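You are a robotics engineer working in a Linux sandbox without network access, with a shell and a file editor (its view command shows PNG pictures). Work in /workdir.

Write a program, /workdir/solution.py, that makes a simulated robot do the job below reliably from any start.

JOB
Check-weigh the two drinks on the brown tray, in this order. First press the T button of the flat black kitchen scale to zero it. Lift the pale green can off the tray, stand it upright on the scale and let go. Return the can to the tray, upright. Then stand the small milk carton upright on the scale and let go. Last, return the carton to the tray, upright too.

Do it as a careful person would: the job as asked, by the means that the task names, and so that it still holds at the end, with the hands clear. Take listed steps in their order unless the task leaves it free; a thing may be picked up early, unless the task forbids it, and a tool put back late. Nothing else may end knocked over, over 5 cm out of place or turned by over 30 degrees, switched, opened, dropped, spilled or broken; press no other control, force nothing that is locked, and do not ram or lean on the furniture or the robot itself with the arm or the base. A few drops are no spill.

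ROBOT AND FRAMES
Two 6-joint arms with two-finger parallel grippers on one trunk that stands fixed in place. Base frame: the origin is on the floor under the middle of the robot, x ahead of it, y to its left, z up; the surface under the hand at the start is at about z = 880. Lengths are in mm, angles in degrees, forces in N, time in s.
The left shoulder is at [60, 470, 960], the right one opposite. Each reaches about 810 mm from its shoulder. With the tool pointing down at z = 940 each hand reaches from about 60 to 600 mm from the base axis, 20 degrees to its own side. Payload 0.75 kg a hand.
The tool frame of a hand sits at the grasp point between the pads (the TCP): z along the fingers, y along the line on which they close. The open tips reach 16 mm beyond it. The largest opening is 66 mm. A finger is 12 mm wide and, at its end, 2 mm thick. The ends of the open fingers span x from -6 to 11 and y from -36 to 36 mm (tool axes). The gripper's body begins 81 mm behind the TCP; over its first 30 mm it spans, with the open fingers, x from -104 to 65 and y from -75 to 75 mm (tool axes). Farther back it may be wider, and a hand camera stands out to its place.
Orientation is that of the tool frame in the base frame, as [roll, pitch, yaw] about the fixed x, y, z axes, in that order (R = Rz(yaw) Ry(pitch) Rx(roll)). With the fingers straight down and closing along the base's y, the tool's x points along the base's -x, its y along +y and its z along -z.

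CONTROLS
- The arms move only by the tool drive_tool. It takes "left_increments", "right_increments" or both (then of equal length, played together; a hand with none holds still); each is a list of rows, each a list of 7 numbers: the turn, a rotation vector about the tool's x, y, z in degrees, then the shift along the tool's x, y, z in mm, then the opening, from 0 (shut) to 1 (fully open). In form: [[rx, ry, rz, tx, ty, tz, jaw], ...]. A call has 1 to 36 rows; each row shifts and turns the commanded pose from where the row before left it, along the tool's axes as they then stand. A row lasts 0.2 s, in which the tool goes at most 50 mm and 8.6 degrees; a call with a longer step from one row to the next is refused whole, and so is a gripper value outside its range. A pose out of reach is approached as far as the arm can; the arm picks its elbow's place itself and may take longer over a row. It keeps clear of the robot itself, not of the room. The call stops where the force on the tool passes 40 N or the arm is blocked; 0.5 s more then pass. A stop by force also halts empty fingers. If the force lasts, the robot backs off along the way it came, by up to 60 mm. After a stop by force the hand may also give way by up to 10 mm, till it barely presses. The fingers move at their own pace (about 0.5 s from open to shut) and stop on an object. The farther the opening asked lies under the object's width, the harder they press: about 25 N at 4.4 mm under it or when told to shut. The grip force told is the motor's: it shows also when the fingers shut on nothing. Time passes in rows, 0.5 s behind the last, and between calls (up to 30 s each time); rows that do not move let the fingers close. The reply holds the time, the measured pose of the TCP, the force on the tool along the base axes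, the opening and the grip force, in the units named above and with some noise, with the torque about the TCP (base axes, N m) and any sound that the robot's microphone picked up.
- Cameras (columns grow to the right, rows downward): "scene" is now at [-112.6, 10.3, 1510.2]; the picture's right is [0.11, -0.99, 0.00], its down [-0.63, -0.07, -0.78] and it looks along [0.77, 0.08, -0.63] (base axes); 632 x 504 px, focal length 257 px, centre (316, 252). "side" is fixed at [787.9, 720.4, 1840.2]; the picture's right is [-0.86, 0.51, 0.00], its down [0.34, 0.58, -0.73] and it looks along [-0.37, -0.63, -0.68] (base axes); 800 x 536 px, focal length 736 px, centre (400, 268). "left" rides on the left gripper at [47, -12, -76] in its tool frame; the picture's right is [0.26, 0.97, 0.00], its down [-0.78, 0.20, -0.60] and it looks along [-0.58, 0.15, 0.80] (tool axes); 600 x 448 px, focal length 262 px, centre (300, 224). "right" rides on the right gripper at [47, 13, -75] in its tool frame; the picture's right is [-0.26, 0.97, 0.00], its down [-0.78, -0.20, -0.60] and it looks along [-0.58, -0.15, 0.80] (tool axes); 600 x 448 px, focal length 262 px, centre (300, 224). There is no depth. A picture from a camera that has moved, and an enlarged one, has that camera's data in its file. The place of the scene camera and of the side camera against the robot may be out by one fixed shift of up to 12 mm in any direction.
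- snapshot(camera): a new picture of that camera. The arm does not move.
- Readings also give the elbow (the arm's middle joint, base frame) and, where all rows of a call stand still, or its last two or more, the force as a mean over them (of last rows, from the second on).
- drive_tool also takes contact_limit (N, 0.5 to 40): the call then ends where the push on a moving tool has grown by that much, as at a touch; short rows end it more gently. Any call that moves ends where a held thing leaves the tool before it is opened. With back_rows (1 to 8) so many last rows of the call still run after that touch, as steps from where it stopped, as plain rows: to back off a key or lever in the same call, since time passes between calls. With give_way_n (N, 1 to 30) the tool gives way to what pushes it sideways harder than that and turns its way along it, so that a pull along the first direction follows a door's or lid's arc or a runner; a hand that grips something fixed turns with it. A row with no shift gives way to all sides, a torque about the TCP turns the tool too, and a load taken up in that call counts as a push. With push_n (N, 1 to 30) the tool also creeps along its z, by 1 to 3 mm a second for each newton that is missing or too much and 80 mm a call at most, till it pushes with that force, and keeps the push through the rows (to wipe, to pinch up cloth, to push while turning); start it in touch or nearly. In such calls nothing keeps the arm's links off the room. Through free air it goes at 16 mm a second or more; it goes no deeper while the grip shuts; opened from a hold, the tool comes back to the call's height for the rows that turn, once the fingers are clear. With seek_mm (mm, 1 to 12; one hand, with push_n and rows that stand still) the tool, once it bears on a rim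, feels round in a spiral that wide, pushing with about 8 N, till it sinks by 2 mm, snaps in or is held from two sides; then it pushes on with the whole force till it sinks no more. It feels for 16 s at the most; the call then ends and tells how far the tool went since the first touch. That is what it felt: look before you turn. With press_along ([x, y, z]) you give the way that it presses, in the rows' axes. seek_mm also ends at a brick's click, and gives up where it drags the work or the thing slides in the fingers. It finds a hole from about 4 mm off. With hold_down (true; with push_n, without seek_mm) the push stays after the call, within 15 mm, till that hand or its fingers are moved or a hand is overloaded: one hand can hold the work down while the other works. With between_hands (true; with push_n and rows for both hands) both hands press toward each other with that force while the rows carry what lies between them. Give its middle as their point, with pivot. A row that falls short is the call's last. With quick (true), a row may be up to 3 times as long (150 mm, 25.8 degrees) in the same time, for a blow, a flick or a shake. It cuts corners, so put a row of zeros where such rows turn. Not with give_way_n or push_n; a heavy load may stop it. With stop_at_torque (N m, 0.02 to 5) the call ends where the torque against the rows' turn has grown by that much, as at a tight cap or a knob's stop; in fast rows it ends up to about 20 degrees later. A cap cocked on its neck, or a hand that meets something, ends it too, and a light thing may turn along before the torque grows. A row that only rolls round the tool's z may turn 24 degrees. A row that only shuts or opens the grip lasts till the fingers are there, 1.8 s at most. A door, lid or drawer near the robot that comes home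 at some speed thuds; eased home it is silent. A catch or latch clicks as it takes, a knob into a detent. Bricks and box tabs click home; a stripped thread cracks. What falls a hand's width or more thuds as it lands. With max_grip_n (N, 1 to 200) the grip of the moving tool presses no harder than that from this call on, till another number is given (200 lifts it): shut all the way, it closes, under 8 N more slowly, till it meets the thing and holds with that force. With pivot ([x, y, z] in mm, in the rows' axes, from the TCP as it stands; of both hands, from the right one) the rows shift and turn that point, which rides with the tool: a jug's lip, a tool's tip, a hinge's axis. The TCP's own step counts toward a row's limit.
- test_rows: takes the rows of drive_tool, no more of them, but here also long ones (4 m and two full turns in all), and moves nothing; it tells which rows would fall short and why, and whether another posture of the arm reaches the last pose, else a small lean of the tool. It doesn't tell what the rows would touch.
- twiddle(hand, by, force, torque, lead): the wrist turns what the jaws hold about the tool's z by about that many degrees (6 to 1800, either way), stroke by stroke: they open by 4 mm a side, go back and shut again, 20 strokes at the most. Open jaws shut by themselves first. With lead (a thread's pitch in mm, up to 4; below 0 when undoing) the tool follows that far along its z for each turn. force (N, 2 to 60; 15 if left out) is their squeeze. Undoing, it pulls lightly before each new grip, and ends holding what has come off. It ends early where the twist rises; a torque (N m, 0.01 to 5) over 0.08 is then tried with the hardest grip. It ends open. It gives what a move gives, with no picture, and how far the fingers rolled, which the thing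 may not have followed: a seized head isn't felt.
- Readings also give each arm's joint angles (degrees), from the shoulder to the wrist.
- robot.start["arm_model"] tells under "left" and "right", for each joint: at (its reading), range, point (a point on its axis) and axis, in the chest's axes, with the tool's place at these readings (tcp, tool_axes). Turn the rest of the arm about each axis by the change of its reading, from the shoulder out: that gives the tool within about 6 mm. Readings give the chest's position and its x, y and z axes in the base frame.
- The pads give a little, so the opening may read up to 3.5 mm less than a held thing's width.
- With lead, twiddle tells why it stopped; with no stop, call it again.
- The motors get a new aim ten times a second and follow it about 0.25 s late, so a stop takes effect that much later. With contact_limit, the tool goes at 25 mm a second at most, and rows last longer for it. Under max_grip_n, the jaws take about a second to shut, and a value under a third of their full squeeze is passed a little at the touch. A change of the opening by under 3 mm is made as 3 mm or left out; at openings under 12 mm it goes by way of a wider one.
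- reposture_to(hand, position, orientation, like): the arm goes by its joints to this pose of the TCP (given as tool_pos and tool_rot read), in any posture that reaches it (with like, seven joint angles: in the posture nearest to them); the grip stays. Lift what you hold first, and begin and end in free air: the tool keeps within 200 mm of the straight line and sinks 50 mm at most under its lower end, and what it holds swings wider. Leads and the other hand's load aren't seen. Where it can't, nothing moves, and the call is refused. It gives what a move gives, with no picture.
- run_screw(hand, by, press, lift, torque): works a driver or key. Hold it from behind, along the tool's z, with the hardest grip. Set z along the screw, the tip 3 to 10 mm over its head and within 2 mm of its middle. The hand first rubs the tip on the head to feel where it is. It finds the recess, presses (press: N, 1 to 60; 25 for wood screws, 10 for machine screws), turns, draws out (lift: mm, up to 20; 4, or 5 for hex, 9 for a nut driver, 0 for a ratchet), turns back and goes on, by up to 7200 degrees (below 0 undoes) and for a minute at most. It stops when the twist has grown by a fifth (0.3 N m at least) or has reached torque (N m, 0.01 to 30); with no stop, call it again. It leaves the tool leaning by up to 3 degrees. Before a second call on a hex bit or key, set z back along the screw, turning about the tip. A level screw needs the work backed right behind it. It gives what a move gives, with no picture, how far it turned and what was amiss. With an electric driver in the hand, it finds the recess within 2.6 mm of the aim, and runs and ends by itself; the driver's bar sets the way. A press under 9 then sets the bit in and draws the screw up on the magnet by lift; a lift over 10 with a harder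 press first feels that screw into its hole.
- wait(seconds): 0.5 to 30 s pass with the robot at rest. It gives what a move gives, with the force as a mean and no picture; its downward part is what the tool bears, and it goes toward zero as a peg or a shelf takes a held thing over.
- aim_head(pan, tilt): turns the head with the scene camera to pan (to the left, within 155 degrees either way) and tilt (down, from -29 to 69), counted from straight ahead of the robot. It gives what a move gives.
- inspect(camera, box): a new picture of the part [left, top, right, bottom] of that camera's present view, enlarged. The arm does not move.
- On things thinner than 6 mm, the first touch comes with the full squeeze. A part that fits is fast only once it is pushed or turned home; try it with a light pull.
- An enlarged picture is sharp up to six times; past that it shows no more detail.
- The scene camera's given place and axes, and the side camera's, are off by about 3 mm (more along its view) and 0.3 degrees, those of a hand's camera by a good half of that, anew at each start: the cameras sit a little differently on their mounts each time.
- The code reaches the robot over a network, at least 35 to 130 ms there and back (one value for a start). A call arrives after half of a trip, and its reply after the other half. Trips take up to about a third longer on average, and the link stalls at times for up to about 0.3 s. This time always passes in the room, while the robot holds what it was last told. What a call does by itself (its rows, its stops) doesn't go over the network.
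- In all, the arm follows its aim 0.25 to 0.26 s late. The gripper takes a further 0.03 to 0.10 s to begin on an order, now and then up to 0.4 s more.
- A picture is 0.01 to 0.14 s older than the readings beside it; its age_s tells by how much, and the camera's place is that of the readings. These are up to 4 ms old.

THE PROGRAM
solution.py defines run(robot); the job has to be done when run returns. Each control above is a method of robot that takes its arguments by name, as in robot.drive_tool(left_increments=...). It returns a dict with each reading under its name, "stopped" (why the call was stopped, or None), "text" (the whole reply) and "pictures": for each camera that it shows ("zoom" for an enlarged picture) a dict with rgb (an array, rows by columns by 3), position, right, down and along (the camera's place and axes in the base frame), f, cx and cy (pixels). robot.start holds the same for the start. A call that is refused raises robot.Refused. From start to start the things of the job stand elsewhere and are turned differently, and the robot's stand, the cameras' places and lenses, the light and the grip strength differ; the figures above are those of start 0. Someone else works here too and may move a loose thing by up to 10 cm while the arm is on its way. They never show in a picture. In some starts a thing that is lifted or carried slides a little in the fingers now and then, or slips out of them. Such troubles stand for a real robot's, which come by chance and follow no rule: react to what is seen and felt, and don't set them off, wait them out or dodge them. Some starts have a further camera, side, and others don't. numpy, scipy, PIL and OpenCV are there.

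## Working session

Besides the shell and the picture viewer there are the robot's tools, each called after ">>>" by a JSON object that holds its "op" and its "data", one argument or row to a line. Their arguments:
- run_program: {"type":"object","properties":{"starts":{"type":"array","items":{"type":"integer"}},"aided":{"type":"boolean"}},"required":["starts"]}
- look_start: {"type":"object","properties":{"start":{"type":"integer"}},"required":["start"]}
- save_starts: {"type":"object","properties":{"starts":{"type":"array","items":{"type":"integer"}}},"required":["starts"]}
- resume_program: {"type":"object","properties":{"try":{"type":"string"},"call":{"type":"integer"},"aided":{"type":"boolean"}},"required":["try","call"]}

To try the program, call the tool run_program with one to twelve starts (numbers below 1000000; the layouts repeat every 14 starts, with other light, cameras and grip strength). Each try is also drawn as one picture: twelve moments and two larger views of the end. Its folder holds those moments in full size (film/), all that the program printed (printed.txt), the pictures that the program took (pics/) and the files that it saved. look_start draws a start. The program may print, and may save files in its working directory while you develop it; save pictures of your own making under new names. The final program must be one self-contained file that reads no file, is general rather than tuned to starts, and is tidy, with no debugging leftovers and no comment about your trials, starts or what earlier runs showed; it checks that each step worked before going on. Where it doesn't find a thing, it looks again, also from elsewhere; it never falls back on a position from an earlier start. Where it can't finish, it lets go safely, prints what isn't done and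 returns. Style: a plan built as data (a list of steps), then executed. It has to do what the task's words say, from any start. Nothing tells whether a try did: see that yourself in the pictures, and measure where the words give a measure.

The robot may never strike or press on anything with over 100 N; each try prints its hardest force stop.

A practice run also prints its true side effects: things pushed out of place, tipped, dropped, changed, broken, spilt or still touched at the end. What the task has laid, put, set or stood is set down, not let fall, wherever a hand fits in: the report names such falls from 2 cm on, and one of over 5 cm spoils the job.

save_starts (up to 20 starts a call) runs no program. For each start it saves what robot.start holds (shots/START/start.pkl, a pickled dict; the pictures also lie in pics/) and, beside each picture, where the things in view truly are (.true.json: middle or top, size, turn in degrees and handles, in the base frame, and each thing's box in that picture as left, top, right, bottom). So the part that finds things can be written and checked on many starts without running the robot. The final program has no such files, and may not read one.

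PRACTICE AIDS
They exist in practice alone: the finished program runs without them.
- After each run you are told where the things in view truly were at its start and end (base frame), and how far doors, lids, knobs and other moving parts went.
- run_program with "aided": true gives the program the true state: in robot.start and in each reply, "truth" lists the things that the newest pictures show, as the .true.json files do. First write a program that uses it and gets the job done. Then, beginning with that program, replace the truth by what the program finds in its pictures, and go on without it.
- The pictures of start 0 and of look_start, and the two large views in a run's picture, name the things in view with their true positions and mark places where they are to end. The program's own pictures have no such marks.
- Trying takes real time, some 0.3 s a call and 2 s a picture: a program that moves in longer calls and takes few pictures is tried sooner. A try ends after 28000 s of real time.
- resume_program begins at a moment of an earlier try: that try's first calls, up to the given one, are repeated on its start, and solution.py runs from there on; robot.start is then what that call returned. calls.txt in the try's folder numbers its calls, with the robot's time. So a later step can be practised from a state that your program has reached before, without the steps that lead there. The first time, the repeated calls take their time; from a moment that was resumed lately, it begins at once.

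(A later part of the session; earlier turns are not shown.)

```bash
cd /workdir && cat src/40_plan.py src/50_room.py
```

```text
# ---------------------------------------------------------------- grips and paths

LONGEST_STRETCH = 594.0     # shoulder to wrist, with the elbow still a little bent
CARRY_LIFT = 22.0           # a carried drink's foot over the tray's rim
LEAST_GAPS = (14.0, 5.0)    # between a hand and a drink that it passes: as a rule, and at a pinch
LOAD_GAP = 14.0             # between a carried drink and the other

# The outside of the open hand and the wrist, in the tool frame: two edges of each finger, and points all over.
FINGERS = [np.array([[[9, 36, 17], [15, 46, -12], [21, 58, -42], [26, 68, -62]],
                     [[-4, 36, 17], [-14, 40, -12], [-25, 46, -42], [-25, 60, -62]]]) * [1.0, side, 1.0]
           for side in (1, -1)]
HAND = np.concatenate([
    *(np.linspace(a, b, 4) for finger in FINGERS for edge in finger for a, b in zip(edge, edge[1:])),
    list(itertools.product((-40, 0, 20, 38), range(-75, 76, 15), (-81, -96, -111))),
    list(itertools.product((45, 62), (-22, 0, 22), (-66, -92))),
    list(itertools.product((-35, 35), (-35, 0, 35), range(-230, -120, 20)))])

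Grip = namedtuple("Grip", "hand azimuth tilt")
Spot = namedtuple("Spot", "p azimuth")              # where a drink's foot is, and which way the hand then points
Leg = namedtuple("Leg", "grip route cost")          # one pick, carry and set-down


def grasp_pose(shape, foot, azimuth, tilt):
    """The can is as wide as the open fingertips, so it is taken deep in the jaws, where they stand wider."""
    R = pointing(azimuth, tilt)
    if shape is Can:
        return Pose(foot + 100 * UP + 24 * R[:, 2], R)
    return Pose(foot + 51 * UP - R @ [2, 0, 14], R)


def hover_pose(shape, foot, azimuth, tilt):
    """Straight over the grasp, with the fingertips and the hand's camera above the drink."""
    grasp = grasp_pose(shape, foot, azimuth, tilt)
    tips, camera = (grasp.p[2] + grasp.R[2] @ point for point in ([9, 0, 17], [47, 0, -75]))
    top = foot[2] + shape.height
    return shifted(grasp, max(top + (-2 if shape is Can else 7) - tips, top + 12 - camera) * UP)


def look_pose(shape, foot, azimuth, tilt):
    """Farther back, where the hand's camera has the whole drink in view and the hand is high over both drinks."""
    R = pointing(azimuth, min(tilt, 50))
    return Pose(foot + (shape.height + 8) * UP - (105 if shape is Can else 130) * R[:, 2], R)


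def posture_cost(arm, pose):
    """Infinite for a pose that the arm cannot take with ease; otherwise higher the nearer it is to that."""
    chain, pose = arm.chain, shifted(pose, -arm.bearings.shift)
    stretch = chain.stretch(pose)
    if stretch > LONGEST_STRETCH or chain.arm_joints(pose)[1] > chain.range[1, 1] - 4:
        return math.inf
    bend, roll = chain.wrist_angles(pose)
    if bend < 14 or abs(roll) > 120:
        return math.inf
    return 1.5 * max(0, 26 - bend) + 0.3 * max(0, abs(roll) - 75) + 0.6 * max(0, stretch - 575)


def gap(points, drink, pose):
    """Distance from the nearest of these points to a drink."""
    return drink.distance((points - pose.p) @ pose.R).min()


def crowding(room):
    return max(0, 45 - room) + 2 * max(0, 20 - room)


def shunning(grip, failed):
    """The cost of being like grips that have failed."""
    like = [old for old in failed if old.hand == grip.hand and abs(wrap(old.azimuth - grip.azimuth)) < 10]
    return sum(25 if old.tilt == grip.tilt else 10 for old in like)


def other_than(drink):
    return Carton if drink is Can else Can


def inside(shape, pose, point):
    """How far a point lies inside the outline of the tray or the scale; below zero outside."""
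    local = (point - pose.p) @ pose.R
    return np.minimum(shape.half_x - np.abs(local[..., 0]), shape.half_y - np.abs(local[..., 1]))


def spread(points, distance, avoided, key):
    """A choice of these points that lie apart from each other and from the avoided one, in the key's order."""
    chosen = [avoided]
    for point in sorted((point for point, _ in points), key=key):
        if all(apart(point, other) > distance for other in chosen):
            chosen.append(point)
    return chosen[1:]


def landing(pose, leg):
    """The pose of a drink after a carry."""
    return Pose(leg.route[-1].p, turn((leg.route[-1].azimuth - leg.grip.azimuth) * UP) @ pose.R)


class Planner:
    """Chooses the hand, the grip and a low route round the other drink."""

    def __init__(self, arms, places, shape, least_gap, failed=()):
        self.arms, self.shape, self.least_gap, self.failed = arms, shape, least_gap, failed
        self.tray, self.scale, self.own, self.other = (places[key] for key in (Tray, Scale, shape, other_than(shape)))
        self.carry_height = self.tray.p[2] + Tray.height + CARRY_LIFT

    def radial(self, hand, point):
        return heading(point - self.arms[hand].chain.shoulder)

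    def room(self, points):
        return gap(points, other_than(self.shape), self.other)

    def load_room(self, foot):
        """Room round the carried drink. One that stands close to the other only has to draw away from it."""
        spared = 25 + self.shape.radius - self.room(self.own.p) - 0.5 * apart(foot, self.own.p)
        return self.room(foot) - self.shape.radius + max(0.0, spared)

    def pose_cost(self, hand, pose, foot=None):
        """Infinite for a pose out of reach or too near something; otherwise higher the less room there is."""
        cost = posture_cost(self.arms[hand], pose)
        if cost == math.inf:
            return cost
        points = HAND @ pose.R.T + pose.p
        room = self.room(points)
        if foot is not None:
            room = min(room, self.load_room(foot) + self.least_gap - LOAD_GAP)
        if room < self.least_gap or points[:, 2].min() < self.tray.p[2] + Tray.height + 9:
            return math.inf
        return cost + crowding(room)

    def spot_cost(self, hand, spot, tilt):
        """Cost of taking or leaving the drink at a spot."""
        worst = 0.0
        for pose_at in (hover_pose, grasp_pose, look_pose):
            worst = max(worst, self.pose_cost(hand, pose_at(self.shape, *spot, tilt)))
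            if worst == math.inf:
                break
        return worst + 0.25 * abs(wrap(spot.azimuth - self.radial(hand, spot.p)))

    def azimuths(self, hand, point, turned=None):
        """Ways that the hand may point at a drink; a carton that stands so turned is taken across its walls."""
        radial = self.radial(hand, point)
        if turned is None or self.shape is Can:
            return [radial + off for off in (0, -12, 12, -24, 24, -38, 38)]
        offs = wrap(turned + np.arange(4) * 90 - radial)
        return [radial + off for off in offs if abs(off) < 65]

    def scale_points(self):
        """Points on the scale's plate clear of its display and button, each with a cost."""
        for x, y in itertools.product((0, -14, 14, -28, 28), (8, -8, 24, -24, 40)):
            yield self.scale.p + self.scale.R @ [x, y, Scale.height], 0.02 * (x * x + (y - 5) ** 2)

    def tray_points(self, wanted):
        """Free points on the tray's floor, each with a cost that grows with its distance from the wanted one."""
        local = [(wanted - self.tray.p) @ self.tray.R + [x, y, 0] for x, y in ((0, 0), *grid((15, 15), (15, 15)))]
        for x, y, _ in local + [(x, y, 0) for x, y in grid((116, 29), (66, 22))]:
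            point = self.tray.p + self.tray.R @ [x, y, Tray.top]
            if inside(Tray, self.tray, point) >= 58 and apart(point, self.other.p) > 104:
                yield point, 0.3 * np.linalg.norm((point - wanted)[:2])

    def ends(self, hand, tilt, points, turned=None):
        """Good spots among these points, as (cost, spot): for each way of pointing, the best two that lie apart."""
        shoulder, reach = self.arms[hand].chain.shoulder, LONGEST_STRETCH + 230 * math.sin(math.radians(tilt))
        ways = {}
        for point, cost in sorted((pair for pair in points if apart(pair[0], shoulder) < reach), key=lambda pair: pair[1]):
            for way, azimuth in enumerate(self.azimuths(hand, point, turned)):
                kept = ways.setdefault(way, [])
                if len(kept) < 4 or cost + 10 < kept[0][0]:
                    spot = Spot(point, azimuth)
                    total = cost + self.spot_cost(hand, spot, tilt)
                    if total < math.inf:
                        ways[way] = sorted(kept + [(total, spot)], key=lambda pair: pair[0])
        found = []
        for best, *others in filter(None, ways.values()):
            found += [best] + [pair for pair in others if apart(pair[1].p, best[1].p) > 25][:1]
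        return sorted(found, key=lambda pair: pair[0])

    def along(self, hand, start, vias, end):
        """Spots at carrying height from start to end; the hand's angle to the arm changes evenly."""
        corners = np.array([[*p[:2], self.carry_height] for p in (start.p, *vias, end.p)])
        lengths = np.r_[0, np.cumsum(np.linalg.norm(np.diff(corners, axis=0), axis=1) + 1e-6)]
        marks = np.unique(np.r_[lengths, np.arange(0, lengths[-1], 25)])
        offs = [wrap(spot.azimuth - self.radial(hand, spot.p)) for spot in (start, end)]
        points = np.stack([np.interp(marks, lengths, column) for column in corners.T], 1)
        return [Spot(p, self.radial(hand, p) + np.interp(mark, lengths[[0, -1]], offs)) for p, mark in zip(points, marks)]

    def route(self, grip, start, end):
        """The best route between two spots, as (cost, spots)."""
        detours = [[self.other.p + radius * level(angle)] for radius in (105, 135, 170) for angle in range(0, 360, 30)]
        best = (math.inf, None)
        for vias in [[]] + detours:
            spots = self.along(grip.hand, start, vias, end)
            feet = np.array([spot.p for spot in spots])
            cost = 0.1 * np.linalg.norm(np.diff(feet, axis=0), axis=1).sum()
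            astray = -np.maximum(inside(Tray, self.tray, feet), inside(Scale, self.scale, feet)).min()
            cost += 0.3 * max(0, astray)
            worst = 0.0
            for spot in spots:
                if cost + worst >= best[0]:
                    break
                here = self.pose_cost(grip.hand, grasp_pose(self.shape, *spot, grip.tilt), spot.p)
                cost, worst = cost + 0.5 * here / len(spots), max(worst, 0.7 * here)
            if cost + worst < best[0]:
                best = (cost + worst, spots + [end])
        return best

    def leg(self, pose, points):
        """The best single carry of the drink from its pose to one of the points, or None."""
        options = []
        for hand, tilt in itertools.product(self.arms, (40, 48, 55, 62, 68) + ((74,) if self.shape is Can else ())):
            starts = self.ends(hand, tilt, [(pose.p, 0.0)], heading(pose.R[:, 0]))
            ends = self.ends(hand, tilt, points) if starts else []
            for (a, start), (b, end) in itertools.product(starts, ends):
                grip = Grip(hand, start.azimuth, tilt)
                options.append((a + b + 0.6 * abs(tilt - 48) + shunning(grip, self.failed), grip, start, end))
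        legs = []
        for cost, grip, start, end in sorted(options, key=lambda option: option[0])[:150]:
            more, route = self.route(grip, start, end)
            if route:
                legs.append(Leg(grip, route, cost + more))
            if len(legs) == 4:
                break
        return min(legs, key=lambda leg: leg.cost, default=None)

    def points_on(self, base, wanted):
        return list(self.scale_points() if base is Scale else self.tray_points(wanted))

    def any_points(self):
        return [*self.tray_points(self.tray.p), *self.scale_points()]

    def onward(self, grip, start, points):
        """The best route to one of the points for a drink that is already in the hand, or None."""
        routes = [(cost + more, route) for cost, end in self.ends(grip.hand, grip.tilt, points)
                  for more, route in [self.route(grip, start, end)] if route]
        return min(routes, key=lambda pair: pair[0], default=(0, None))[1]

    def relay(self, points):
        """The first of two carries, by way of another spot, where one hand cannot reach both ends."""
        best = (math.inf, None)
        for stop in spread(self.any_points(), 40, self.own.p, key=lambda point: apart(point, self.scale.p)):
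            first = self.leg(self.own, [(stop, 0.0)])
            if first and first.cost < best[0]:
                second = self.leg(landing(self.own, first), points)
                if second and first.cost + second.cost < best[0]:
                    best = (first.cost + second.cost, first)
        return best[1]

    def toward(self, base, home):
        """The next carry on the way to the scale, or to a point on the tray; None if there is no way."""
        points = self.points_on(base, home)
        return self.leg(self.own, points) or self.relay(points)

    def asides(self):
        """Carries that only take the drink elsewhere on the tray, the farthest from the other drink first."""
        stops = spread(self.tray_points(self.tray.p), 55, self.own.p, key=lambda point: -apart(point, self.other.p))
        return filter(None, (self.leg(self.own, [(stop, 0.0)]) for stop in stops))


def next_carry(arms, places, drink, base, home, failed):
    """Which drink to carry next, and its leg. The other drink goes first only where it is in the way."""
    def toward(places):
        legs = (Planner(arms, places, drink, least_gap, failed).toward(base, home) for least_gap in LEAST_GAPS)
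        return next(filter(None, legs), None)

    leg, other = toward(places), other_than(drink)
    if leg:
        return drink, leg
    for least_gap in LEAST_GAPS:
        for leg in Planner(arms, places, other, least_gap, failed).asides():
            if toward({**places, other: landing(places[other], leg)}):
                return other, leg
    raise Trouble(f"no hand can bring the {drink.name} to the {base.name}")


# ---------------------------------------------------------------- the room

WORKTOP = 880.0
WORK_AREA = np.array([480.0, 0.0, WORKTOP]), 250.0, 450.0       # middle and half extents of what the arms reach
HEAD_POSES = [(0, 48), (12, 42), (-12, 54)]
BASES, DRINKS = (Tray, Scale), (Carton, Can)
GOOD_SCORE = {Tray: 0.48, Scale: 0.55, Carton: 0.51, Can: 0.47}


def good(shape, fit, seen):
    return fit.score >= GOOD_SCORE[shape] and fit.seen >= seen


def turned_poses(pose, angles):
    return [Pose(pose.p, turn(angle * UP) @ pose.R) for angle in angles]


def level_slack(shape):
    return [30, 30, 12 if shape in BASES else 0, 0, 0, 10 if shape.symmetry else 0]


def grounded(view, pose, height):
    """The pose, slid along the line of sight till its foot is at this height."""
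    ray = pose.p - view.eye
    return shifted(pose, ray * (height - pose.p[2]) / ray[2])


def arm_parts(arm):
    """Convex parts of an arm, generously, for hiding it in a picture."""
    tool = arm.pose
    in_tool = [*(finger.reshape(-1, 3) for finger in FINGERS), box_corners(72, 82, -125, -60),
               box_corners(45, 45, -210, -110), box_corners(55, 45, -170, -60) - [65, 0, 0]]
    joints = arm.chain.wrist(tool), np.array(arm.reading("elbow")), arm.chain.shoulder
    limbs = [np.concatenate([end + box_corners(42, 42, -42, 42) for end in ends]) for ends in zip(joints, joints[1:])]
    return [part @ tool.R.T + tool.p for part in in_tool] + limbs


class Room:
    """Where the tray, the scale and the drinks are, as the head's camera sees them."""

    def __init__(self, link, arms):
        self.link, self.arms = link, arms
        self.places, self.whole = {}, None

    def aim(self, pan, tilt):
        self.link.call("aim_head", pan=pan, tilt=tilt)
        self.whole = View(self.link.picture("scene"))

    def close_up(self, frame, half_x, half_y, height=100.0):
        """An enlarged picture of a box that stands on this frame."""
        pixels = self.whole.project(box_corners(half_x, half_y, 0, height) @ frame.R.T + frame.p)
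        size = np.array(self.whole.rgb.shape[1::-1])
        low = np.clip(pixels.min(0), 0, size - 40)
        box = [int(v) for v in (*low, *np.clip(pixels.max(0), low + 40, size))]
        view = View(self.link.call("inspect", camera="scene", box=box)["pictures"]["zoom"])
        for arm in self.arms.values():
            for part in arm_parts(arm):
                view.hide(part, grow=8)
        return view

    def support(self, point):
        """The base under a point, or None for the bare worktop."""
        return next((base for base in BASES if inside(base, self.places[base], point) > 0), None)

    def stands_on(self, drink, base):
        return inside(base, self.places[base], self.places[drink].p) > 30

    def track_base(self, base, hidden=()):
        """Look for a base round its last place; returns the picture if it was found."""
        place = self.places[base]
        view = self.close_up(place, base.half_x + 20, base.half_y + 20, 110)
        for points in hidden:
            view.hide(points, grow=8)
        for radius, step, angles, score in ((12, 2, (-3, 0, 3), GOOD_SCORE[base]), (110, 5, range(-30, 31, 5), 0.42)):
            fit = search(view, base.edges, turned_poses(place, angles), grid((radius, step), (radius, step), (0, 1)),
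                         level_slack(base), 0.65 * step)
            if fit.score >= score and fit.seen >= 0.33:
                self.places[base] = grounded(view, fit.pose, WORKTOP)
                return view
        return None

    def find_base(self, base):
        """Find a base wherever it is; returns a close picture of it, or None."""
        before = self.places.get(base)
        view = before and self.track_base(base)
        if view and apart(before.p, self.places[base].p) < 20:
            return view
        middle, half_x, half_y = WORK_AREA
        area = Pose(middle, np.eye(3))
        view = self.close_up(area, half_x, half_y)
        fit = search(view, base.edges, turned_poses(area, range(0, base.symmetry, 10)),
                     grid((half_x - 30, 8), (half_y - 30, 8), (0, 1)), level_slack(base), 5)
        if not good(base, fit, 0.5):
            return None
        self.places[base] = grounded(view, fit.pose, WORKTOP)
        return self.track_base(base)

    def spot_drink(self, drink, view, frame, half_x, half_y, seen=0.35):
        """Look for an upright drink on the level of a frame and within a box round it."""
        shifts = grid((half_x, 4), (half_y, 4), (0, 1)) @ frame.R.T
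        fit = search(view, drink.edges, turned_poses(frame, range(0, drink.symmetry or 1, 12)), shifts,
                     level_slack(drink), 2)
        if fit.score > GOOD_SCORE[drink] - 0.1:
            base = self.support(fit.pose.p)
            pose = grounded(view, fit.pose, WORKTOP + (base.top if base else 0.0))
            fit = refine(view, drink.edges, pose, level_slack(drink), 3)
        if not good(drink, fit, seen):
            return False
        self.places[drink] = fit.pose
        return True

    def spot_on_base(self, drink, base, view, seen=0.35):
        floor = shifted(self.places[base], base.top * UP)
        return self.spot_drink(drink, view, floor, base.half_x, base.half_y, seen)

    def spot_on_worktop(self, drink):
        middle, half_x, half_y = WORK_AREA
        for y, x in itertools.product((0, -1, 1), (-1, 1)):
            tile, extent = Pose(middle + [x * half_x / 2, y * half_y / 1.5, 0], np.eye(3)), (half_x / 2, half_y / 3)
            if self.spot_drink(drink, self.close_up(tile, extent[0] + 30, extent[1] + 30), tile, *extent, seen=0.5):
                return True
        return False

    def spot_by_hand(self, drink):
        """Look over each part of the bases with the camera of the nearer hand."""
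        for base, x in ((Tray, -85), (Tray, 85), (Scale, 0)):
            floor = compose(self.places[base], Pose(np.array([x, 0, base.top]), np.eye(3)))
            hand = min(self.arms.values(), key=lambda hand: apart(floor.p, hand.chain.shoulder))
            view = hand.overlook(floor.p)
            if view and self.spot_drink(drink, view, floor, 90, base.half_y, seen=0.5):
                return True
        return False

    def missing(self):
        """Find everything afresh; returns the first thing that was not found, or None."""
        views, lost = {}, list(DRINKS)
        for base in BASES:
            views[base] = self.find_base(base)
            if not views[base]:
                return base
        for drink in (Carton, Can, Carton):         # the can may hide a part of the carton
            last = self.support(self.places[drink].p) if drink in self.places else Tray
            bases = sorted(BASES, key=lambda base: base is not last)
            if drink in lost and any(self.spot_on_base(drink, base, views[base]) for base in bases):
                lost.remove(drink)
                for view in views.values():
                    view.hide(hull_of(drink, self.places[drink]))
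        return next((drink for drink in lost if not (self.spot_on_worktop(drink) or self.spot_by_hand(drink))), None)

    def survey(self):
        """Find everything, with the head turned another way each time that fails."""
        for attempt, head in enumerate(HEAD_POSES):
            if attempt or not self.whole:
                self.aim(*head)
            lost = self.missing()
            if not lost:
                return
        raise Trouble(f"the {lost.name} cannot be found" + (" standing upright" if lost in DRINKS else ""))

    def glance(self, held, at):
        """Look past a drink in the hand; tells whether anything else has been moved."""
        before = dict(self.places)
        other = other_than(held)
        load = hull_of(Can, at)
        views = {base: self.track_base(base, [load]) for base in BASES}
        if views[Tray]:
            self.spot_on_base(other, Tray, views[Tray], seen=0.5)
        return any(np.abs(hull_of(shape, self.places[shape]).mean(0) - hull_of(shape, before[shape]).mean(0)).max() > 10
                   for shape in (*BASES, other))
```

```bash
cd /workdir && cat src/60_job.py; cat dev/trace.py
```

```text
# ---------------------------------------------------------------- the hands

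FINGERTIP = np.array([4.0, 0.0, 19.0])      # the point of the shut fingers that is aimed at a button
GRIP_FORCE = {Can: 9, Carton: 14}
HELD_WIDTH = {Can: (53.0, 64.5), Carton: (48.0, 61.0)}
TOUCH_FORCE = 3.5
ATTEMPTS = 8


class Hand(Arm):
    """An arm with its camera and its gripper."""

    def __init__(self, link, hand):
        super().__init__(link, hand)
        side = np.sign(self.chain.shoulder[1])
        self.rest = Pose(self.chain.shoulder + [150, -100 * side, 160], pointing(-25 * side, 0))
        self.mount = mount_error(link.reading["pictures"][hand], self.read, self.width)[0]

    def park(self):
        if np.linalg.norm(self.pose.p - self.rest.p) > 30:
            self.travel(self.rest)
        if not self.command_known:
            self.reset_command()

    def view(self):
        """A new picture of the hand's camera, placed in the room."""
        view = hand_view(self.link.picture(self.hand), self.read, self.width, self.mount)
        camera = compose(self.pose, relative(self.read, Pose(view.eye, view.axes.T)))
        view.eye, view.axes = camera.p, camera.R.T
        return view

    def overlook(self, point):
        """Go and take a picture of what stands round a point, and come back; None if that is out of reach."""
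        for tilt in (15, 30, 45):
            R = pointing(heading(point - self.chain.shoulder), tilt)
            pose = Pose(point + 50 * UP - R @ [-55, 0, 240], R)
            if posture_cost(self, pose) < 10:
                self.travel(pose)
                view = self.view()
                self.park()
                return view
        return None

    def sight(self, shape, expected, radius, known=None):
        """Where the hand's camera sees a thing near its expected pose. Its known place corrects the bearings."""
        step, coarse = radius / 9, radius > 15
        fit = search(self.view(), shape.edges, turned_poses(expected, (-5, 0, 5) if shape.symmetry and coarse else (0,)),
                     grid((radius, step), (radius, step), (0.7 * radius, step)),
                     [20, 20, 20, 3, 3, 6 if shape.symmetry else 0], max(1.0, step / 2), tries=6)
        if not good(shape, fit, 0.25 if coarse else 0.12):
            raise Setback(f"the {self.hand} hand does not see the {shape.name} where it was")
        mark = Pose(shape.mark, np.eye(3))
        from_hand = relative(self.pose, compose(fit.pose, mark))
        if known:
            self.bearings.add(self.read, compose(self.read, from_hand), compose(known, mark), shape is not Can)
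        seen = compose(self.pose, from_hand)
        R = turn(heading(seen.R[:, 0]) * UP)
        return Pose(seen.p - R @ shape.mark, R)

    def trim(self, target):
        """Bring the fingers in line with the target across their closing direction, by the waist alone."""
        for _ in range(3):
            miss = (target.p - self.pose.p) @ target.R[:, 1]
            if abs(miss) < 1.0:
                break
            lever = np.cross(UP, self.read.p - self.chain.shoulder) @ target.R[:, 1]
            change = math.degrees(miss / lever) * self.chain.waist_sense
            self.drive([self.chain.offset(self.command, [change, 0, 0])] * 3)

    def holds(self, drink):
        low, high = HELD_WIDTH[drink]
        return self.jaw < 1 and low <= self.width <= high

    def let_go(self):
        """Open fully. The gripper ignores an order to open by under 3 mm, so then it squeezes first."""
        self.load = 0.0
        for _ in range(3):
            if 62 < self.width < FULL_OPENING - 1 and self.jaw < 1:
                self.set_jaws(0.0)
            self.set_jaws(1.0, rows=4)
            if self.width >= FULL_OPENING - 1:
                return
            self.set_jaws(0.0)
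        raise Trouble(f"the {self.hand} gripper does not open")

    def feel_down(self, farthest, enough):
        """Sink in small steps till the force has grown by enough; tells whether it has."""
        free = self.bearing_force()
        for _ in range(math.ceil(farthest / 3)):
            self.sink(3)
            free = min(free, self.bearing_force())
            if self.bearing_force() - free > enough:
                return True
        return False

    def clear_off(self):
        """Put down whatever is held, rise straight out from among the things, and park."""
        if self.load and any(self.holds(drink) for drink in DRINKS):
            self.sink(12)
            self.feel_down(60, TOUCH_FORCE)
        self.let_go()
        pose = self.pose
        lowest = pose.p[2] + (HAND @ pose.R[2]).min()
        rise = WORKTOP + Scale.height + Can.height + 12 - lowest
        if rise > 0:
            first = min(rise, 60.0)
            back = -level(heading(pose.p - self.chain.shoulder)) * 0.4 * (rise - first)
            self.follow([shifted(pose, first * UP), shifted(pose, rise * UP + back)], step=10)
        self.park()


# ---------------------------------------------------------------- the job

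class Job:
    """The steps. Each begins and ends with the hands parked and the room freshly surveyed."""

    def __init__(self, robot):
        self.link = Link(robot)
        self.hands = {hand: Hand(self.link, hand) for hand in ("left", "right")}
        self.room = Room(self.link, self.hands)
        self.homes = {}             # where each drink stood, in the tray's frame
        self.failed = []            # the grips that have not worked

    def look_round(self):
        for tries_left in (2, 1, 0):
            try:
                for hand in self.hands.values():
                    hand.clear_off()
                return self.room.survey()
            except Setback:
                if not tries_left:
                    raise

    def persist(self, attempt, worked):
        """Make attempts, and look round after each, till one has worked."""
        last = "it did not hold"
        for _ in range(ATTEMPTS):
            try:
                attempt()
            except Setback as setback:
                last = setback
                print(f"Trying again: {setback}.")
            self.look_round()
            if worked():
                return
        raise Trouble(last)

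    # ---- getting ready

    def find_things(self):
        self.look_round()
        places = self.room.places
        self.homes = {drink: relative(places[Tray], places[drink]) for drink in DRINKS}

    def take_bearings(self, name):
        """Let a hand's camera see the nearest thing from three sides, while that thing stays put."""
        hand, looks = self.hands[name], {}

        def attempt():
            hand.bearings = Bearings(hand.chain)
            places = self.room.places
            shape = min((Scale, *DRINKS), key=lambda shape: apart(places[shape].p, hand.chain.shoulder))
            place = looks["place"] = places[shape]
            looks["shape"] = shape
            radial = heading(place.p - hand.chain.shoulder)
            for side in (0, 1, -1):
                views = [Pose(place.p + (shape.height + 8) * UP - (200 if shape is Scale else 130) * R[:, 2], R)
                         for R in (pointing(radial + side * off, 42) for off in (38, 28, 18))]
                for pose in [pose for pose in views if posture_cost(hand, pose) < 10][:1]:
                    hand.travel(pose)
                    hand.sight(shape, place, 45, known=place)

        self.persist(attempt, lambda: len(hand.bearings.sightings) >= 2
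                     and apart(self.room.places[looks["shape"]].p, looks["place"].p) < 6)

    # ---- the button

    def press_tare(self):
        clicks = []
        self.persist(lambda: clicks.append(self.press_once()), lambda: any(clicks))

    def press_once(self):
        scale = self.room.places[Scale]

        def over_button(scale, R, back):
            return Pose(scale.p + scale.R @ Scale.button + 12 * UP - R @ FINGERTIP - back * R[:, 2], R)

        def cost(grip):
            hand, R = self.hands[grip.hand], pointing(grip.azimuth, grip.tilt)
            poses = [over_button(scale, R, back) for back in (0, 140)]
            room = min(gap(HAND @ R.T + pose.p, drink, self.room.places[drink]) for pose in poses for drink in DRINKS)
            if room < min(LEAST_GAPS):
                return math.inf
            return (max(posture_cost(hand, pose) for pose in poses) + crowding(room) + shunning(grip, self.failed)
                    + grip.tilt + 0.05 * apart(button, hand.chain.shoulder)
                    + 0.3 * abs(grip.azimuth - heading(button - hand.chain.shoulder)))

        button = scale.p + scale.R @ Scale.button
        grip = min((Grip(name, heading(button - hand.chain.shoulder) + off, tilt) for name, hand in self.hands.items()
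                    for tilt in (18, 26, 34, 44) for off in (0, -20, 20, -40, 40)), key=cost)
        if cost(grip) == math.inf:
            raise Trouble("no hand reaches the T button")
        hand, R = self.hands[grip.hand], pointing(grip.azimuth, grip.tilt)
        self.failed.append(grip)
        hand.jaw = 0.0
        hand.travel(over_button(scale, R, 140))
        seen = hand.sight(Scale, scale, 30)
        for back in (50, 8):
            hand.follow([over_button(seen, R, back)], step=15)
            seen = hand.sight(Scale, seen, 12)
        hand.follow([shifted(over_button(seen, R, 0), -5 * UP)], step=3, settle=False)
        clicks, free = self.link.clicks, hand.bearing_force()
        way = pointing(grip.azimuth, -20)[:, 2]         # a little inward, since the wrist gives outward
        for _ in range(10):
            hand.sink(3, way)
            if self.link.clicks > clicks:
                hand.sink(5, way)
                break
            if hand.bearing_force() - free > 10:
                break
        hand.follow([shifted(hand.pose, 25 * UP), over_button(seen, R, 140)], step=15)
        if self.link.clicks == clicks:
            raise Setback("the T button did not click")
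        self.failed.clear()
        return True

    # ---- the drinks

    def stand(self, drink, base):
        self.persist(lambda: self.move_once(drink, base), lambda: self.room.stands_on(drink, base))

    def move_once(self, wanted, base):
        """Make the next carry that brings a drink toward its base."""
        home = compose(self.room.places[Tray], self.homes[wanted]).p
        drink, leg = next_carry(self.hands, self.room.places, wanted, base, home, self.failed)
        hand = self.hands[leg.grip.hand]
        self.failed.append(leg.grip)
        self.take(hand, drink, leg.grip)
        self.failed.clear()
        self.set_down(hand, drink, self.carry(hand, drink, leg), leg.grip.tilt)

    def take(self, hand, drink, grip):
        place = self.room.places[drink]

        def at(pose_for, seen):
            off = wrap(heading(seen.R[:, 0]) - heading(place.R[:, 0]), 90) if drink is Carton else 0.0
            return pose_for(drink, seen.p, grip.azimuth + off, grip.tilt)

        hand.travel(at(look_pose, place))
        seen = hand.sight(drink, place, 24)
        if apart(seen.p, place.p) > 20:
            raise Setback(f"the {drink.name} has been moved")
        hover = at(hover_pose, seen)
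        hand.follow([shifted(hover, np.interp(grip.tilt, [50, 74], [30, 8]) * UP - 30 * level(grip.azimuth))], step=15)
        seen = hand.sight(drink, seen, 12, known=place)
        hand.follow([at(hover_pose, seen)], step=8)
        seen = hand.sight(drink, seen, 8)
        grasp = at(grasp_pose, seen)
        hand.trim(grasp)
        hand.follow([grasp], step=6)
        if hand.pose.p[2] - grasp.p[2] > 9:
            raise Setback(f"a finger has landed on the {drink.name}")
        hand.set_jaws(0.5, GRIP_FORCE[drink], rows=7)
        if not hand.holds(drink):
            raise Setback(f"the fingers did not close on the {drink.name}")
        hand.load = drink.weight

    def carry(self, hand, drink, leg):
        """Follow the route; where things have been moved meanwhile, take a new one. Returns the spot to set down on."""
        grip, route = leg.grip, leg.route
        for _ in range(3):
            base = self.room.support(route[-1].p)
            goal = relative(self.room.places[base], Pose(route[-1].p, np.eye(3)))
            poses = [grasp_pose(drink, *spot, grip.tilt) for spot in route[:-1]]
            hand.follow(poses[:1], step=6)
            hand.follow(poses[1:] or poses, step=16, degrees=4)
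            if not hand.holds(drink):
                raise Setback(f"the {drink.name} has slipped")
            if not self.room.glance(drink, Pose(route[-2].p, np.eye(3))):
                break
            planner = Planner(self.hands, self.room.places, drink, min(LEAST_GAPS))
            points = planner.points_on(base, compose(self.room.places[base], goal).p)
            route = planner.onward(grip, route[-2], points) or planner.onward(grip, route[-2], planner.any_points())
            if not route:
                raise Setback(f"there is no good place left to set the {drink.name} down")
        return route[-1]

    def set_down(self, hand, drink, spot, tilt):
        target = grasp_pose(drink, *spot, tilt)
        hand.follow([shifted(target, 9 * UP)], step=3, settle=False)
        if not hand.feel_down(33, TOUCH_FORCE):
            raise Setback(f"nothing was felt under the {drink.name}")
        hand.follow([hand.pose])
        hand.let_go()
        hand.follow([shifted(hand.pose, hover_pose(drink, *spot, tilt).p - target.p + 6 * UP)], step=6)
        hand.follow([look_pose(drink, *spot, tilt)], step=20)

    def check_tray(self):
        for drink in (Can, Carton):
            if not self.room.stands_on(drink, Tray):
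                self.stand(drink, Tray)

    def give_up(self):
        """Put down whatever is held, and get the hands clear."""
        for hand in self.hands.values():
            try:
                hand.clear_off()
            except (Trouble, self.link.robot.Refused) as trouble:
                print(f"The {hand.hand} hand could not be cleared: {trouble}.")


Step = namedtuple("Step", "words action arguments")

PLAN = [
    Step("find the tray, the scale and the drinks", Job.find_things, ()),
    Step("take bearings with the left hand", Job.take_bearings, ("left",)),
    Step("take bearings with the right hand", Job.take_bearings, ("right",)),
    Step("press the T button", Job.press_tare, ()),
    Step("stand the can on the scale and let go", Job.stand, (Can, Scale)),
    Step("return the can to the tray", Job.stand, (Can, Tray)),
    Step("stand the carton on the scale and let go", Job.stand, (Carton, Scale)),
    Step("return the carton to the tray", Job.stand, (Carton, Tray)),
    Step("check that both drinks stand on the tray", Job.check_tray, ()),
]


def run(robot):
    job = Job(robot)
    for number, step in enumerate(PLAN):
        try:
            step.action(job, *step.arguments)
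        except (Trouble, robot.Refused) as trouble:
            job.give_up()
            print(f"Stopped: {trouble}. Not done: " + "; ".join(left.words for left in PLAN[number:]) + ".")
            return
        print(f"Done: {step.words}.")


# ======== development tracing
import pickle, time as _time
np.set_printoptions(precision=1, suppress=True, linewidth=200)
_N={Can:'empty soda can',Carton:'chocolate milk carton',Scale:'kitchen scale',Tray:'mess tray'}
_T={}; _LOG=open('trace.txt','w') if False else None; _L=[None]
def _log(*a):
    global _LOG
    if _LOG is None: _LOG=open('trace.txt','w')
    print('%5.0f #%d'%(_L[0].reading['time'],_L[0].n),*a,file=_LOG,flush=True)
_call=Link.call
def _c(self,name,**kw):
    _L[0]=self; self.n=getattr(self,'n',0)+1
    if not hasattr(self,'keys'): self.keys=set(l.split(':')[0] for l in self.robot.start['text'].split('\n'))
    r=_call(self,name,**kw)
    for t in r.get('truth') or []: _T[t['name']]=t
    if 'left_tool_pos' in r:
        for l in r['text'].split('\n'):
            if l.split(':')[0] not in self.keys and 'joints allow' not in l and 'mean force' not in l and 'stops so far' not in l: _log('   !!',name,l)
    return r
Link.call=_c
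def _tp(sh):
    t=_T.get(_N[sh])
    return None if t is None else np.array([*t['centre'][:2],t['foot_top_z'][0]])
def _ts(sh):
    t=_T.get(_N[sh])
    return '' if t is None else 'true %s yaw %.0f tilt %.0f'%(_tp(sh),t['yaw'],t['tilt'])
_search=search; _last=[None]
def search(*a,**k):
    f=_search(*a,**k); _last[0]=f; return f
_sight=Hand.sight
def _s(self,shape,expected,radius,known=None):
    try: r=_sight(self,shape,expected,radius,known)
    except Setback: _log('  sight FAIL',shape.name,'%.2f %.2f'%_last[0][1:],_ts(shape)); raise
    _log('  sight',self.hand,shape.name,'%.2f %.2f'%_last[0][1:],'vs exp',r.p+r.R@shape.mark-expected.p-expected.R@shape.mark,'yaw %.1f'%heading(r.R[:,0]),('off',self.bearings.offsets) if known else '')
    return r
Hand.sight=_s
_good=good
def good(shape,fit,seen):
    g=_good(shape,fit,seen); _SC[shape.name]='%.2f/%.2f'%fit[1:]
    if not g: _log('    low',shape.name,'%.2f %.2f'%fit[1:],fit.pose.p)
    return g
_SC={}
def _wrap(cls,name,after):
    f=getattr(cls,name)
    def g(self,*a,**k):
        r=f(self,*a,**k); after(self,r,*a,**k); return r
    setattr(cls,name,g)
def _pl(room): return ' | '.join('%s %s %.0f %s%s'%(s.name,p.p[:2].round(),heading(p.R[:,0]),_SC.get(s.name),' '+_ts(s) if s in DRINKS else '') for s,p in room.places.items())
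_wrap(Room,'survey',lambda s,r:_log('survey',_pl(s)))
_wrap(Room,'glance',lambda s,r,*a:_log('  glance',r,_pl(s)))
_wrap(Hand,'trim',lambda s,r,t:(_log('  trim',t.R.T@(s.pose.p-t.p),turn_of(t.R.T@s.pose.R),np.round(s.reading('joint angles'))),setattr(s,'_t',t)))
_sj=Arm.set_jaws
def _j(self,opening,force=200,rows=5):
    before=self.pose; _sj(self,opening,force,rows)
    if opening!=1 or self.width<65.5 or hasattr(self,'_t'):
        t=getattr(self,'_t',None)
        _log('  jaws',self.hand,opening,force,'->',self.width,self.reading('finger_force'),'at' if opening==0.5 else '',*((pointing(heading(t.R[:,1])-90,0).T@(before.p-t.p),turn_of(t.R.T@before.R)) if t and opening==0.5 else ()))
        if opening==1: self.__dict__.pop('_t',None)
Arm.set_jaws=_j
_wrap(Arm,'sink',lambda s,r,*d:_log('    sink z %.1f f %.1f'%(s.pose.p[2],s.bearing_force())))
_take=Job.take
def _t(self,hand,drink,grip): _log('take',drink.name,grip.hand,'az %.0f'%grip.azimuth,grip.tilt); _take(self,hand,drink,grip)
Job.take=_t
_sd=Job.set_down
def _d(self,hand,drink,spot,tilt):
    _log('set down',spot.p,'az %.0f'%spot.azimuth,'tcp z %.1f'%grasp_pose(drink,*spot,tilt).p[2],'width',hand.width,np.round(hand.reading('joint angles'))); _sd(self,hand,drink,spot,tilt)
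Job.set_down=_d
import builtins as _b
def print(*a,**k):
    if 'file' in k: return _b.print(*a,**k)
    _log('PRINT',*a)
    if not str(a[0]).startswith('Done'): _b.print(*a)
_fo=Arm.follow
def _f(self,w,step=25.0,degrees=5.0,settle=True):
    q0=self.chain.arm_joints(self.read); _fo(self,w,step,degrees,settle)
    if step<30:
        r=self.bearings.read(w[-1]); q=self.chain.arm_joints(r)
        _log('     follow',self.hand[0],'J%.1f'%self.jaw,'out %.0f'%apart(self.chain.wrist(r),self.chain.shoulder),'dq',q-q0,'err q',np.round(self.chain.arm_joints(self.read)-q,2).tolist(),'cmd',np.round(self.chain.arm_joints(self.command)-q,2).tolist(),'err',self.pose.p-w[-1].p,'learnt',np.round(self.learnt[1],2).tolist())
Arm.follow=_f
```

```bash
cd /workdir && cat dev/t23.py dev/probe1.py dev/lib.py dev/ed.py dev/summ.py; ls runs | tail -30; ls runs/018_start82 | head; cat mont.py
```

```text
from lib import *
import re
def cam_of(p): return Pose(np.array(p['position']),np.array([p[k] for k in('right','down','along')]).T)
def camtool(hand):
    st=pickle.load(open('/workdir/shots/0/start.pkl','rb')); return relative(tool_of(st,hand),cam_of(st['pictures'][hand]))
CT={h:camtool(h) for h in('left','right')}
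def tool_from(p,h): c=cam_of(p); R=c.R@CT[h].R.T; return Pose(c.p-R@CT[h].p,R)
def cases(d):
    """yield hand, drink, tilt, picture, log line"""
    pics={h:sorted(glob.glob(f'{d}/pics/*_{h}.png'))[1:] for h in('left','right')}; idx={'left':0,'right':0}
    for l in open(d+'/trace.txt'):
        m=re.search(r'take (\w+) (\w+) az \S+ (\d+)',l)
        if m: dr={'can':Can,'carton':Carton}[m[1]]; h=m[2]; tilt=int(m[3])
        m=re.search(r' sight (left|right)',l)
        if m: idx[m[1]]+=1; lasth=m[1]
        if 'sight FAIL' in l: idx[h]+=1
        if 'pressed' in l: idx[lasth]+=1
        if 'inhand' in l:
            yield h,dr,tilt,pics[h][idx[h]],l; idx[h]+=1
def tview(f,h,w,m):
    p=load(f); t=tool_from(p,h); v=hand_view(p,t,w,m); c=relative(t,Pose(v.eye,v.axes.T)); v.eye,v.axes=c.p,c.R.T; return v
def measure(v,dr,held):
    pivot=np.array([8.,0,-8]); up=held.R[:,2]; out=np.cross([0,1,0],up)
    guesses=[Pose(pivot+R@(held.p-pivot),R@held.R) for R in (turn([0,a,0]) for a in range(-24,25,6))]
    shifts=np.array([a*out-b*up for a in range(-12,13,2) for b in range(-8,43,2)])
    return search(v,dr.edges,guesses,shifts,[15,1.5,15,1.5,15,1.5],1.0,tries=5)
if __name__=='__main__':
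  ims=[]
  for d in sys.argv[1:]:
    M={h:mount_error(load(f'{d}/pics/000_{h}.png'),tool_from(load(f'{d}/pics/000_{h}.png'),h),66)[0] for h in CT}
    for h,dr,tilt,f,l in cases(d):
        w=float(re.search(r' w (\S+)',l)[1]); v=tview(f,h,w,M[h])
        nom=relative(grasp_pose(dr,np.zeros(3),0,tilt),Pose(np.zeros(3),np.eye(3)))
        tag=l.split('inhand')[1].split()[1]
        if dr is Carton and tag not in('grasp','10','19'): continue
        t0=time.time(); fit=measure(v,dr,nom); g=compose(grasp_pose(dr,np.zeros(3),0,tilt),fit.pose)
        rel=np.array(re.search(r'rel \[(.*?)\]',l)[1].split(),float)
        if tag=='grasp': rel0=rel
        print(dr.name,tilt,tag,'%.2f %.2f'%fit[1:],'centre',(g.p+(g.R[:,2]-UP)*dr.height/2).round(),'tilt',turn_of(g.R).round(),'| true',(rel-rel0).round(),re.search(r'tilt \d+',l)[0])
        if dr is Can and tag in('grasp','1'): ims.append(show(v,[(dr.edges,fit.pose)]))
  mont(ims[:12],4,'v/a.png',0.6)

# ---- probe: pictures along each carry
_carry0=Job.carry
def _carry(self,hand,drink,leg):
    grip,route=leg.grip,leg.route
    poses=[grasp_pose(drink,*spot,grip.tilt) for spot in route[:-1]]
    def shot(tag):
        r=self.link.call('snapshot',camera=hand.hand)
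        t=_T[_N[drink]]; c=np.array(t['centre']); pz=hand.pose
        az=heading(pz.R[:,1])-90
        _log('   inhand',drink.name,tag,'rel',(c-pz.p)@np.column_stack([level(az),level(az+90),UP]),'low',t['foot_top_z'][0],'tilt',t['tilt'],'w',hand.width,hand.reading('finger_force'),'f',np.round(hand.reading('ft_force')))
    shot('grasp'); hand.follow(poses[:1],step=6); shot('lift')
    for k in range(1,len(poses),3):
        hand.follow(poses[k:k+3],step=16,degrees=4,settle=False); shot(k)
    self.room.glance(drink,Pose(route[-2].p,np.eye(3)))
    return route[-1]
Job.carry=_carry
_sink0=Arm.sink
def _sk(self,d,*a):
    _sink0(self,d,*a)
    if a and d==5: self.link.call('snapshot',camera=self.hand); _log('pressed')
Arm.sink=_sk
from util import *
import time
exec(''.join(open(f).read() for f in sorted(glob.glob('/workdir/src/[0-6]*.py'))))
def tool_of(r,h): return Pose(np.array(r[h+'_tool_pos']),Rotation.from_euler('xyz',r[h+'_tool_rot'],degrees=True).as_matrix())
def show(view,items,s=1.0,crop=None):
    im=view.rgb[:,:,::-1].copy(); im[view.free==0]=im[view.free==0]//2+np.array([60,0,0],np.uint8)
    im=cv2.resize(im,None,fx=s,fy=s,interpolation=cv2.INTER_CUBIC)
    for e,p in items: dots(im,view.project(placed(e,p,view).points),s=s,r=0.8)
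    return im
def truth(d,n):
    T={}
    for f in glob.glob(f'{d}/pics/000*.true.json'):
        for t in json.load(open(f))['things']: T[t['name']]=t
    return T
def tpose(t): return Pose(np.array([*t['centre'][:2],t['foot_top_z'][0]]),turn([0,0,t['yaw']]))
def sub(f,a,b,n=1):
    f='/workdir/'+f; s=open(f).read(); assert s.count(a)>=1,(f,a); open(f,'w').write(s.replace(a,b) if n==0 else s.replace(a,b,n))
def cut(f,a,b,new):
    f='/workdir/'+f; s=open(f).read(); i=s.index(a); j=s.index(b,i) if b else len(s); open(f,'w').write(s[:i]+new+s[j:])
import sys,re,glob
for d in sys.argv[1:]:
    L=open(d+'/trace.txt').read().split('\n'); out=[]; sc={}; pend=''
    for l in L:
        m=re.search(r'take (\w+) (\w)\w+ az (\S+) (\d+)',l)
        if m: out.append(f'\n   {m[1]} {m[2]}{m[3]}/{m[4]}')
        m=re.search(r'sight \w+ (\w+) (\S+) (\S+) vs',l)
        if m and 'FAIL' not in l: sc.setdefault(m[1],[]).append(float(m[2]))
        m=re.search(r'jaws \w+ 0.5 \d+ -> (\S+) \S+ at (\[.*?\])',l)
        if m: out.append(f' w{m[1]} at{m[2]}')
        m=re.search(r'set down (\[.*?\]) az (\S+) tcp z (\S+) width (\S+)',l)
        if m: out.append(f' -> w{m[4]}'); tz=float(m[3]); n=0
        m=re.search(r'sink z (\S+)',l)
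        if m: z=float(m[1]); n=globals().get('n',0)+1
        if 'jaws' in l and '1.0 200' in l and 'tz' in globals() and tz: out.append(f' touch {z-tz:+.0f}/{n}'); tz=None
        if 'glance' in l:
            hs=re.findall(r'true \[.*? (\d+)\.\] yaw \S+ tilt (\d+)',l)
            if hs: out.append(' carried z%s tilt%s'%max(hs))
            if 'glance True' in l: out.append(' MOVED')
        if ('!!' in l and 'heard: click' not in l and 'so far' not in l) or 'FAIL' in l or ('PRINT' in l and 'Done' not in l): out.append('\n      *** '+l[:170])
    print(d[5:],L[-2][:10],{k:min(v) for k,v in sc.items()},'clicks',sum('heard: click' in l for l in L),''.join(out))
013_start63
013_start65
013_start69
014_start71
014_start72
014_start75
014_start78
014_start79
014_start80
014_start81
014_start82
015_start100
015_start101
015_start102
015_start103
015_start104
015_start105
015_start106
015_start107
015_start108
015_start109
015_start110
015_start78
016_start78
017_start78
018_start103
018_start104
018_start82
019_start82
020_start82
calls.txt
film
film.png
pics
printed.txt
solution.py
trace.txt
import sys, cv2, numpy as np
def mont(ims, cols, out, scale=1.0, labels=None):
    ims=[cv2.resize(i,None,fx=scale,fy=scale,interpolation=cv2.INTER_AREA if scale<1 else cv2.INTER_CUBIC) for i in ims]
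    h=max(i.shape[0] for i in ims); w=max(i.shape[1] for i in ims)
    rows=(len(ims)+cols-1)//cols
    M=np.zeros((rows*h,cols*w,3),np.uint8)
    for k,i in enumerate(ims):
        r,c=divmod(k,cols); M[r*h:r*h+i.shape[0],c*w:c*w+i.shape[1]]=i
        if labels: cv2.putText(M,str(labels[k]),(c*w+4,r*h+16),0,0.55,(0,255,255),2)
    cv2.imwrite(out,M)
if __name__=='__main__':
    out=sys.argv[1]; cols=int(sys.argv[2]); sc=float(sys.argv[3]); fs=sys.argv[4:]
    mont([cv2.imread(f) for f in fs],cols,out,sc,[f.replace('/pics','').replace('.png','')[-24:] for f in fs])
```

```bash
cd /workdir && grep -v "follow\|sink" runs/018_start82/trace.txt | cut -c1-230 | head -150
```

```text
   12 #12 survey tray [545. 174.] 0 0.59/1.00 | scale [ 488. -186.] 24 0.71/1.00 | carton [547. 256.] 1 0.66/1.00 true [530. 250. 884.] yaw -90 tilt 0 | can [548. 123.] 0 0.63/1.00 true [530. 120. 884.] yaw -90 tilt 0
   12 #12 PRINT Done: find the tray, the scale and the drinks.
   20 #14   sight left carton 0.51 0.79 vs exp [-24.3   2.8   7.1] yaw -6.3 ('off', array([ 0.1,  0. ,  0. ,  0.1,  0. , -0.1,  0.8, -0.1, -0.1]))
   23 #16   sight left carton 0.62 0.78 vs exp [-6.6 -4.4  5.3] yaw 4.9 ('off', array([ 0.2,  0.3,  0.1,  0.3, -0.5,  0.3,  4.6,  2.2, -1.8]))
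   27 #18   sight left carton 0.65 0.70 vs exp [-1.7 -1.1 -1.9] yaw 1.1 ('off', array([ 0.8, -0.2, -0.2, -1.7, -1.1,  0.3,  8.5,  6.5,  2.3]))
   34 #23 survey tray [545. 174.] 0 0.59/1.00 | scale [ 488. -186.] 24 0.71/1.00 | carton [547. 255.] 1 0.66/1.00 true [530. 250. 884.] yaw -90 tilt 0 | can [548. 123.] 0 0.63/1.00 true [530. 120. 884.] yaw -90 tilt 0
   34 #23 PRINT Done: take bearings with the left hand.
   38 #25   sight right scale 0.74 0.78 vs exp [-1.1  0.3 -0.2] yaw 23.7 ('off', array([-0.4,  0. , -0.1, -0. , -0.4,  0.3,  5.3, -1.6,  0.5]))
   41 #27   sight right scale 0.74 0.83 vs exp [-1.   1.  -0.9] yaw 23.5 ('off', array([-0.6, -0. , -0.1,  1. , -0.3, -0.5,  7.2, -4. ,  1. ]))
   45 #29   sight right scale 0.72 0.83 vs exp [-1.9  0.6  0.2] yaw 22.9 ('off', array([-0.4, -0.1, -0.1,  0.9, -0.3, -0.3,  8.6, -4.9,  0.6]))
   51 #34 survey tray [545. 174.] 0 0.59/1.00 | scale [ 488. -186.] 24 0.72/0.83 | carton [547. 255.] 1 0.66/1.00 true [530. 250. 884.] yaw -90 tilt 0 | can [548. 123.] 0 0.63/1.00 true [530. 120. 884.] yaw -90 tilt 0
   51 #34 PRINT Done: take bearings with the right hand.
   56 #36   sight right scale 0.75 0.49 vs exp [-3.3 -1.6 -1.1] yaw 23.8 
   59 #38   sight right scale 0.75 0.42 vs exp [-0.9 -0.1  0.7] yaw 23.8 
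   61 #40   sight right scale 0.78 0.28 vs exp [-0.1  0.4 -0. ] yaw 23.5 
   66 #43    !! drive_tool heard: click
   68 #45 pressed
   79 #51 survey tray [545. 174.] 0 0.59/1.00 | scale [ 488. -186.] 24 0.78/0.28 | carton [547. 255.] 1 0.66/1.00 true [530. 250. 884.] yaw -90 tilt 0 | can [548. 123.] 0 0.63/1.00 true [530. 120. 884.] yaw -90 tilt 0
   79 #51 PRINT Done: press the T button.
   79 #51 take can left az 3 40
   85 #53   sight left can 0.64 0.87 vs exp [-3.8 -1.9  8. ] yaw 0.5 
   88 #55   sight left can 0.68 0.70 vs exp [ 2.   2.5 -6.6] yaw 0.4 ('off', array([ 1.1,  0.1, -0.1, -2.3, -0.9,  0.9, 10.9,  6. ,  1.8]))
   90 #57   sight left can 0.75 0.58 vs exp [-0.4  0.  -0.4] yaw 0.4 
   90 #57   trim [-37.   -0.5 -44.3] [ 0.1  0.4 -0. ] [ 46.  32.   0.  59. -34.  64.  56.]
   96 #59   jaws left 0.5 9 -> 60.5 7.3 at [1.3 0.3 1.5] [-0.3  0.6 -0. ]
   96 #60    inhand can grasp rel [-31.2  -4.2 -20.7] low 884.0 tilt 0 w 60.5 7.3 f [ 0.  0. -0.]
   99 #62    inhand can lift rel [-31.5  -4.3 -20.2] low 917.0 tilt 0 w 60.5 7.3 f [ 11. -13.   3.]
  102 #64    inhand can 1 rel [-22.7 -12.7 -39.8] low 889.0 tilt 20 w 57.0 8.1 f [ 13. -13.  -0.]
  104 #66    inhand can 4 rel [-18.1 -16.8 -39.5] low 893.0 tilt 21 w 57.0 8.3 f [ 11. -13.  -2.]
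  104 #68     low carton 0.46 0.37 [477.9  84.1 884. ]
  104 #68   glance False tray [543. 174.] 0 0.59/1.00 | scale [ 488. -186.] 24 0.78/0.28 | carton [547. 255.] 1 0.46/0.37 true [530. 250. 884.] yaw -90 tilt 0 | can [548. 123.] 0 0.75/0.58 true [416.  96. 893.] yaw -134 tilt 21
  104 #68 set down [429.6 106.8 884. ] az -45 tcp z 965.6 width 57.0 [47. 11.  0. 96. -4. 34.  4.]
  127 #80 PRINT Trying again: nothing was felt under the can.
  134 #84   jaws left 1.0 200 -> 66.0 0.1 
  143 #91     low can 0.17 0.59 [431.2 203.8 884. ]
  143 #91     low can 0.14 1.00 [ 439.3 -249.9  898. ]
  143 #92     low can 0.18 1.00 [ 313.9 -113.1  880. ]
  143 #93     low can 0.17 1.00 [567.7  12.3 880. ]
  143 #94     low can 0.14 1.00 [ 459.4 -258.1  880. ]
  143 #95     low can 0.15 1.00 [ 717.5 -206.   880. ]
  143 #96     low can 0.23 1.00 [439.  198.9 880. ]
  143 #97     low can 0.25 1.00 [555.4 239.9 880. ]
  153 #100     low can 0.35 0.95 [519.6 243.8 884. ]
  159 #103     low can 0.24 0.94 [568.4 250.2 884. ]
  165 #106     low can 0.18 0.97 [ 395.5 -126.1  898. ]
  166 #110     low can 0.23 0.61 [433.9 208.1 884. ]
  166 #110     low can 0.14 1.00 [ 442.8 -246.3  898. ]
  166 #111     low can 0.18 1.00 [ 312.9 -109.1  880. ]
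  166 #112     low can 0.16 1.00 [572.   14.6 880. ]
  166 #113     low can 0.14 1.00 [ 460.5 -256.   880. ]
  166 #114     low can 0.17 1.00 [ 720.4 -206.8  880. ]
  166 #115     low can 0.22 1.00 [441.4 202.8 880. ]
  166 #116     low can 0.28 1.00 [556.3 240.6 880. ]
  175 #119     low can 0.35 0.94 [519.5 243.8 884. ]
  181 #122     low can 0.25 0.95 [570.7 249.9 884. ]
  186 #125     low can 0.16 0.61 [531.  -51.5 898. ]
  188 #129     low can 0.15 1.00 [418.1  97.3 884. ]
  188 #129     low can 0.11 1.00 [444.7 -86.2 898. ]
  188 #130     low can 0.19 1.00 [ 312.  -118.3  880. ]
  188 #131     low can 0.19 1.00 [562.6   8.2 880. ]
  188 #132     low can 0.15 1.00 [ 455.6 -260.6  880. ]
  188 #133     low can 0.17 1.00 [ 718.2 -206.1  880. ]
  188 #134     low can 0.19 1.00 [435.8 194.9 880. ]
  188 #135     low can 0.27 1.00 [554. 239. 880.]
  196 #138     low can 0.30 0.96 [510.3 241.7 884. ]
  203 #141     low can 0.25 0.96 [575.8 251.3 884. ]
  208 #144     low can 0.17 0.59 [530.1 -51.8 898. ]
  211 #146 PRINT Stopped: the can cannot be found standing upright. Not done: stand the can on the scale and let go; return the can to the tray; stand the carton on the scale and let go; return the carton to the tray; check that b
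```

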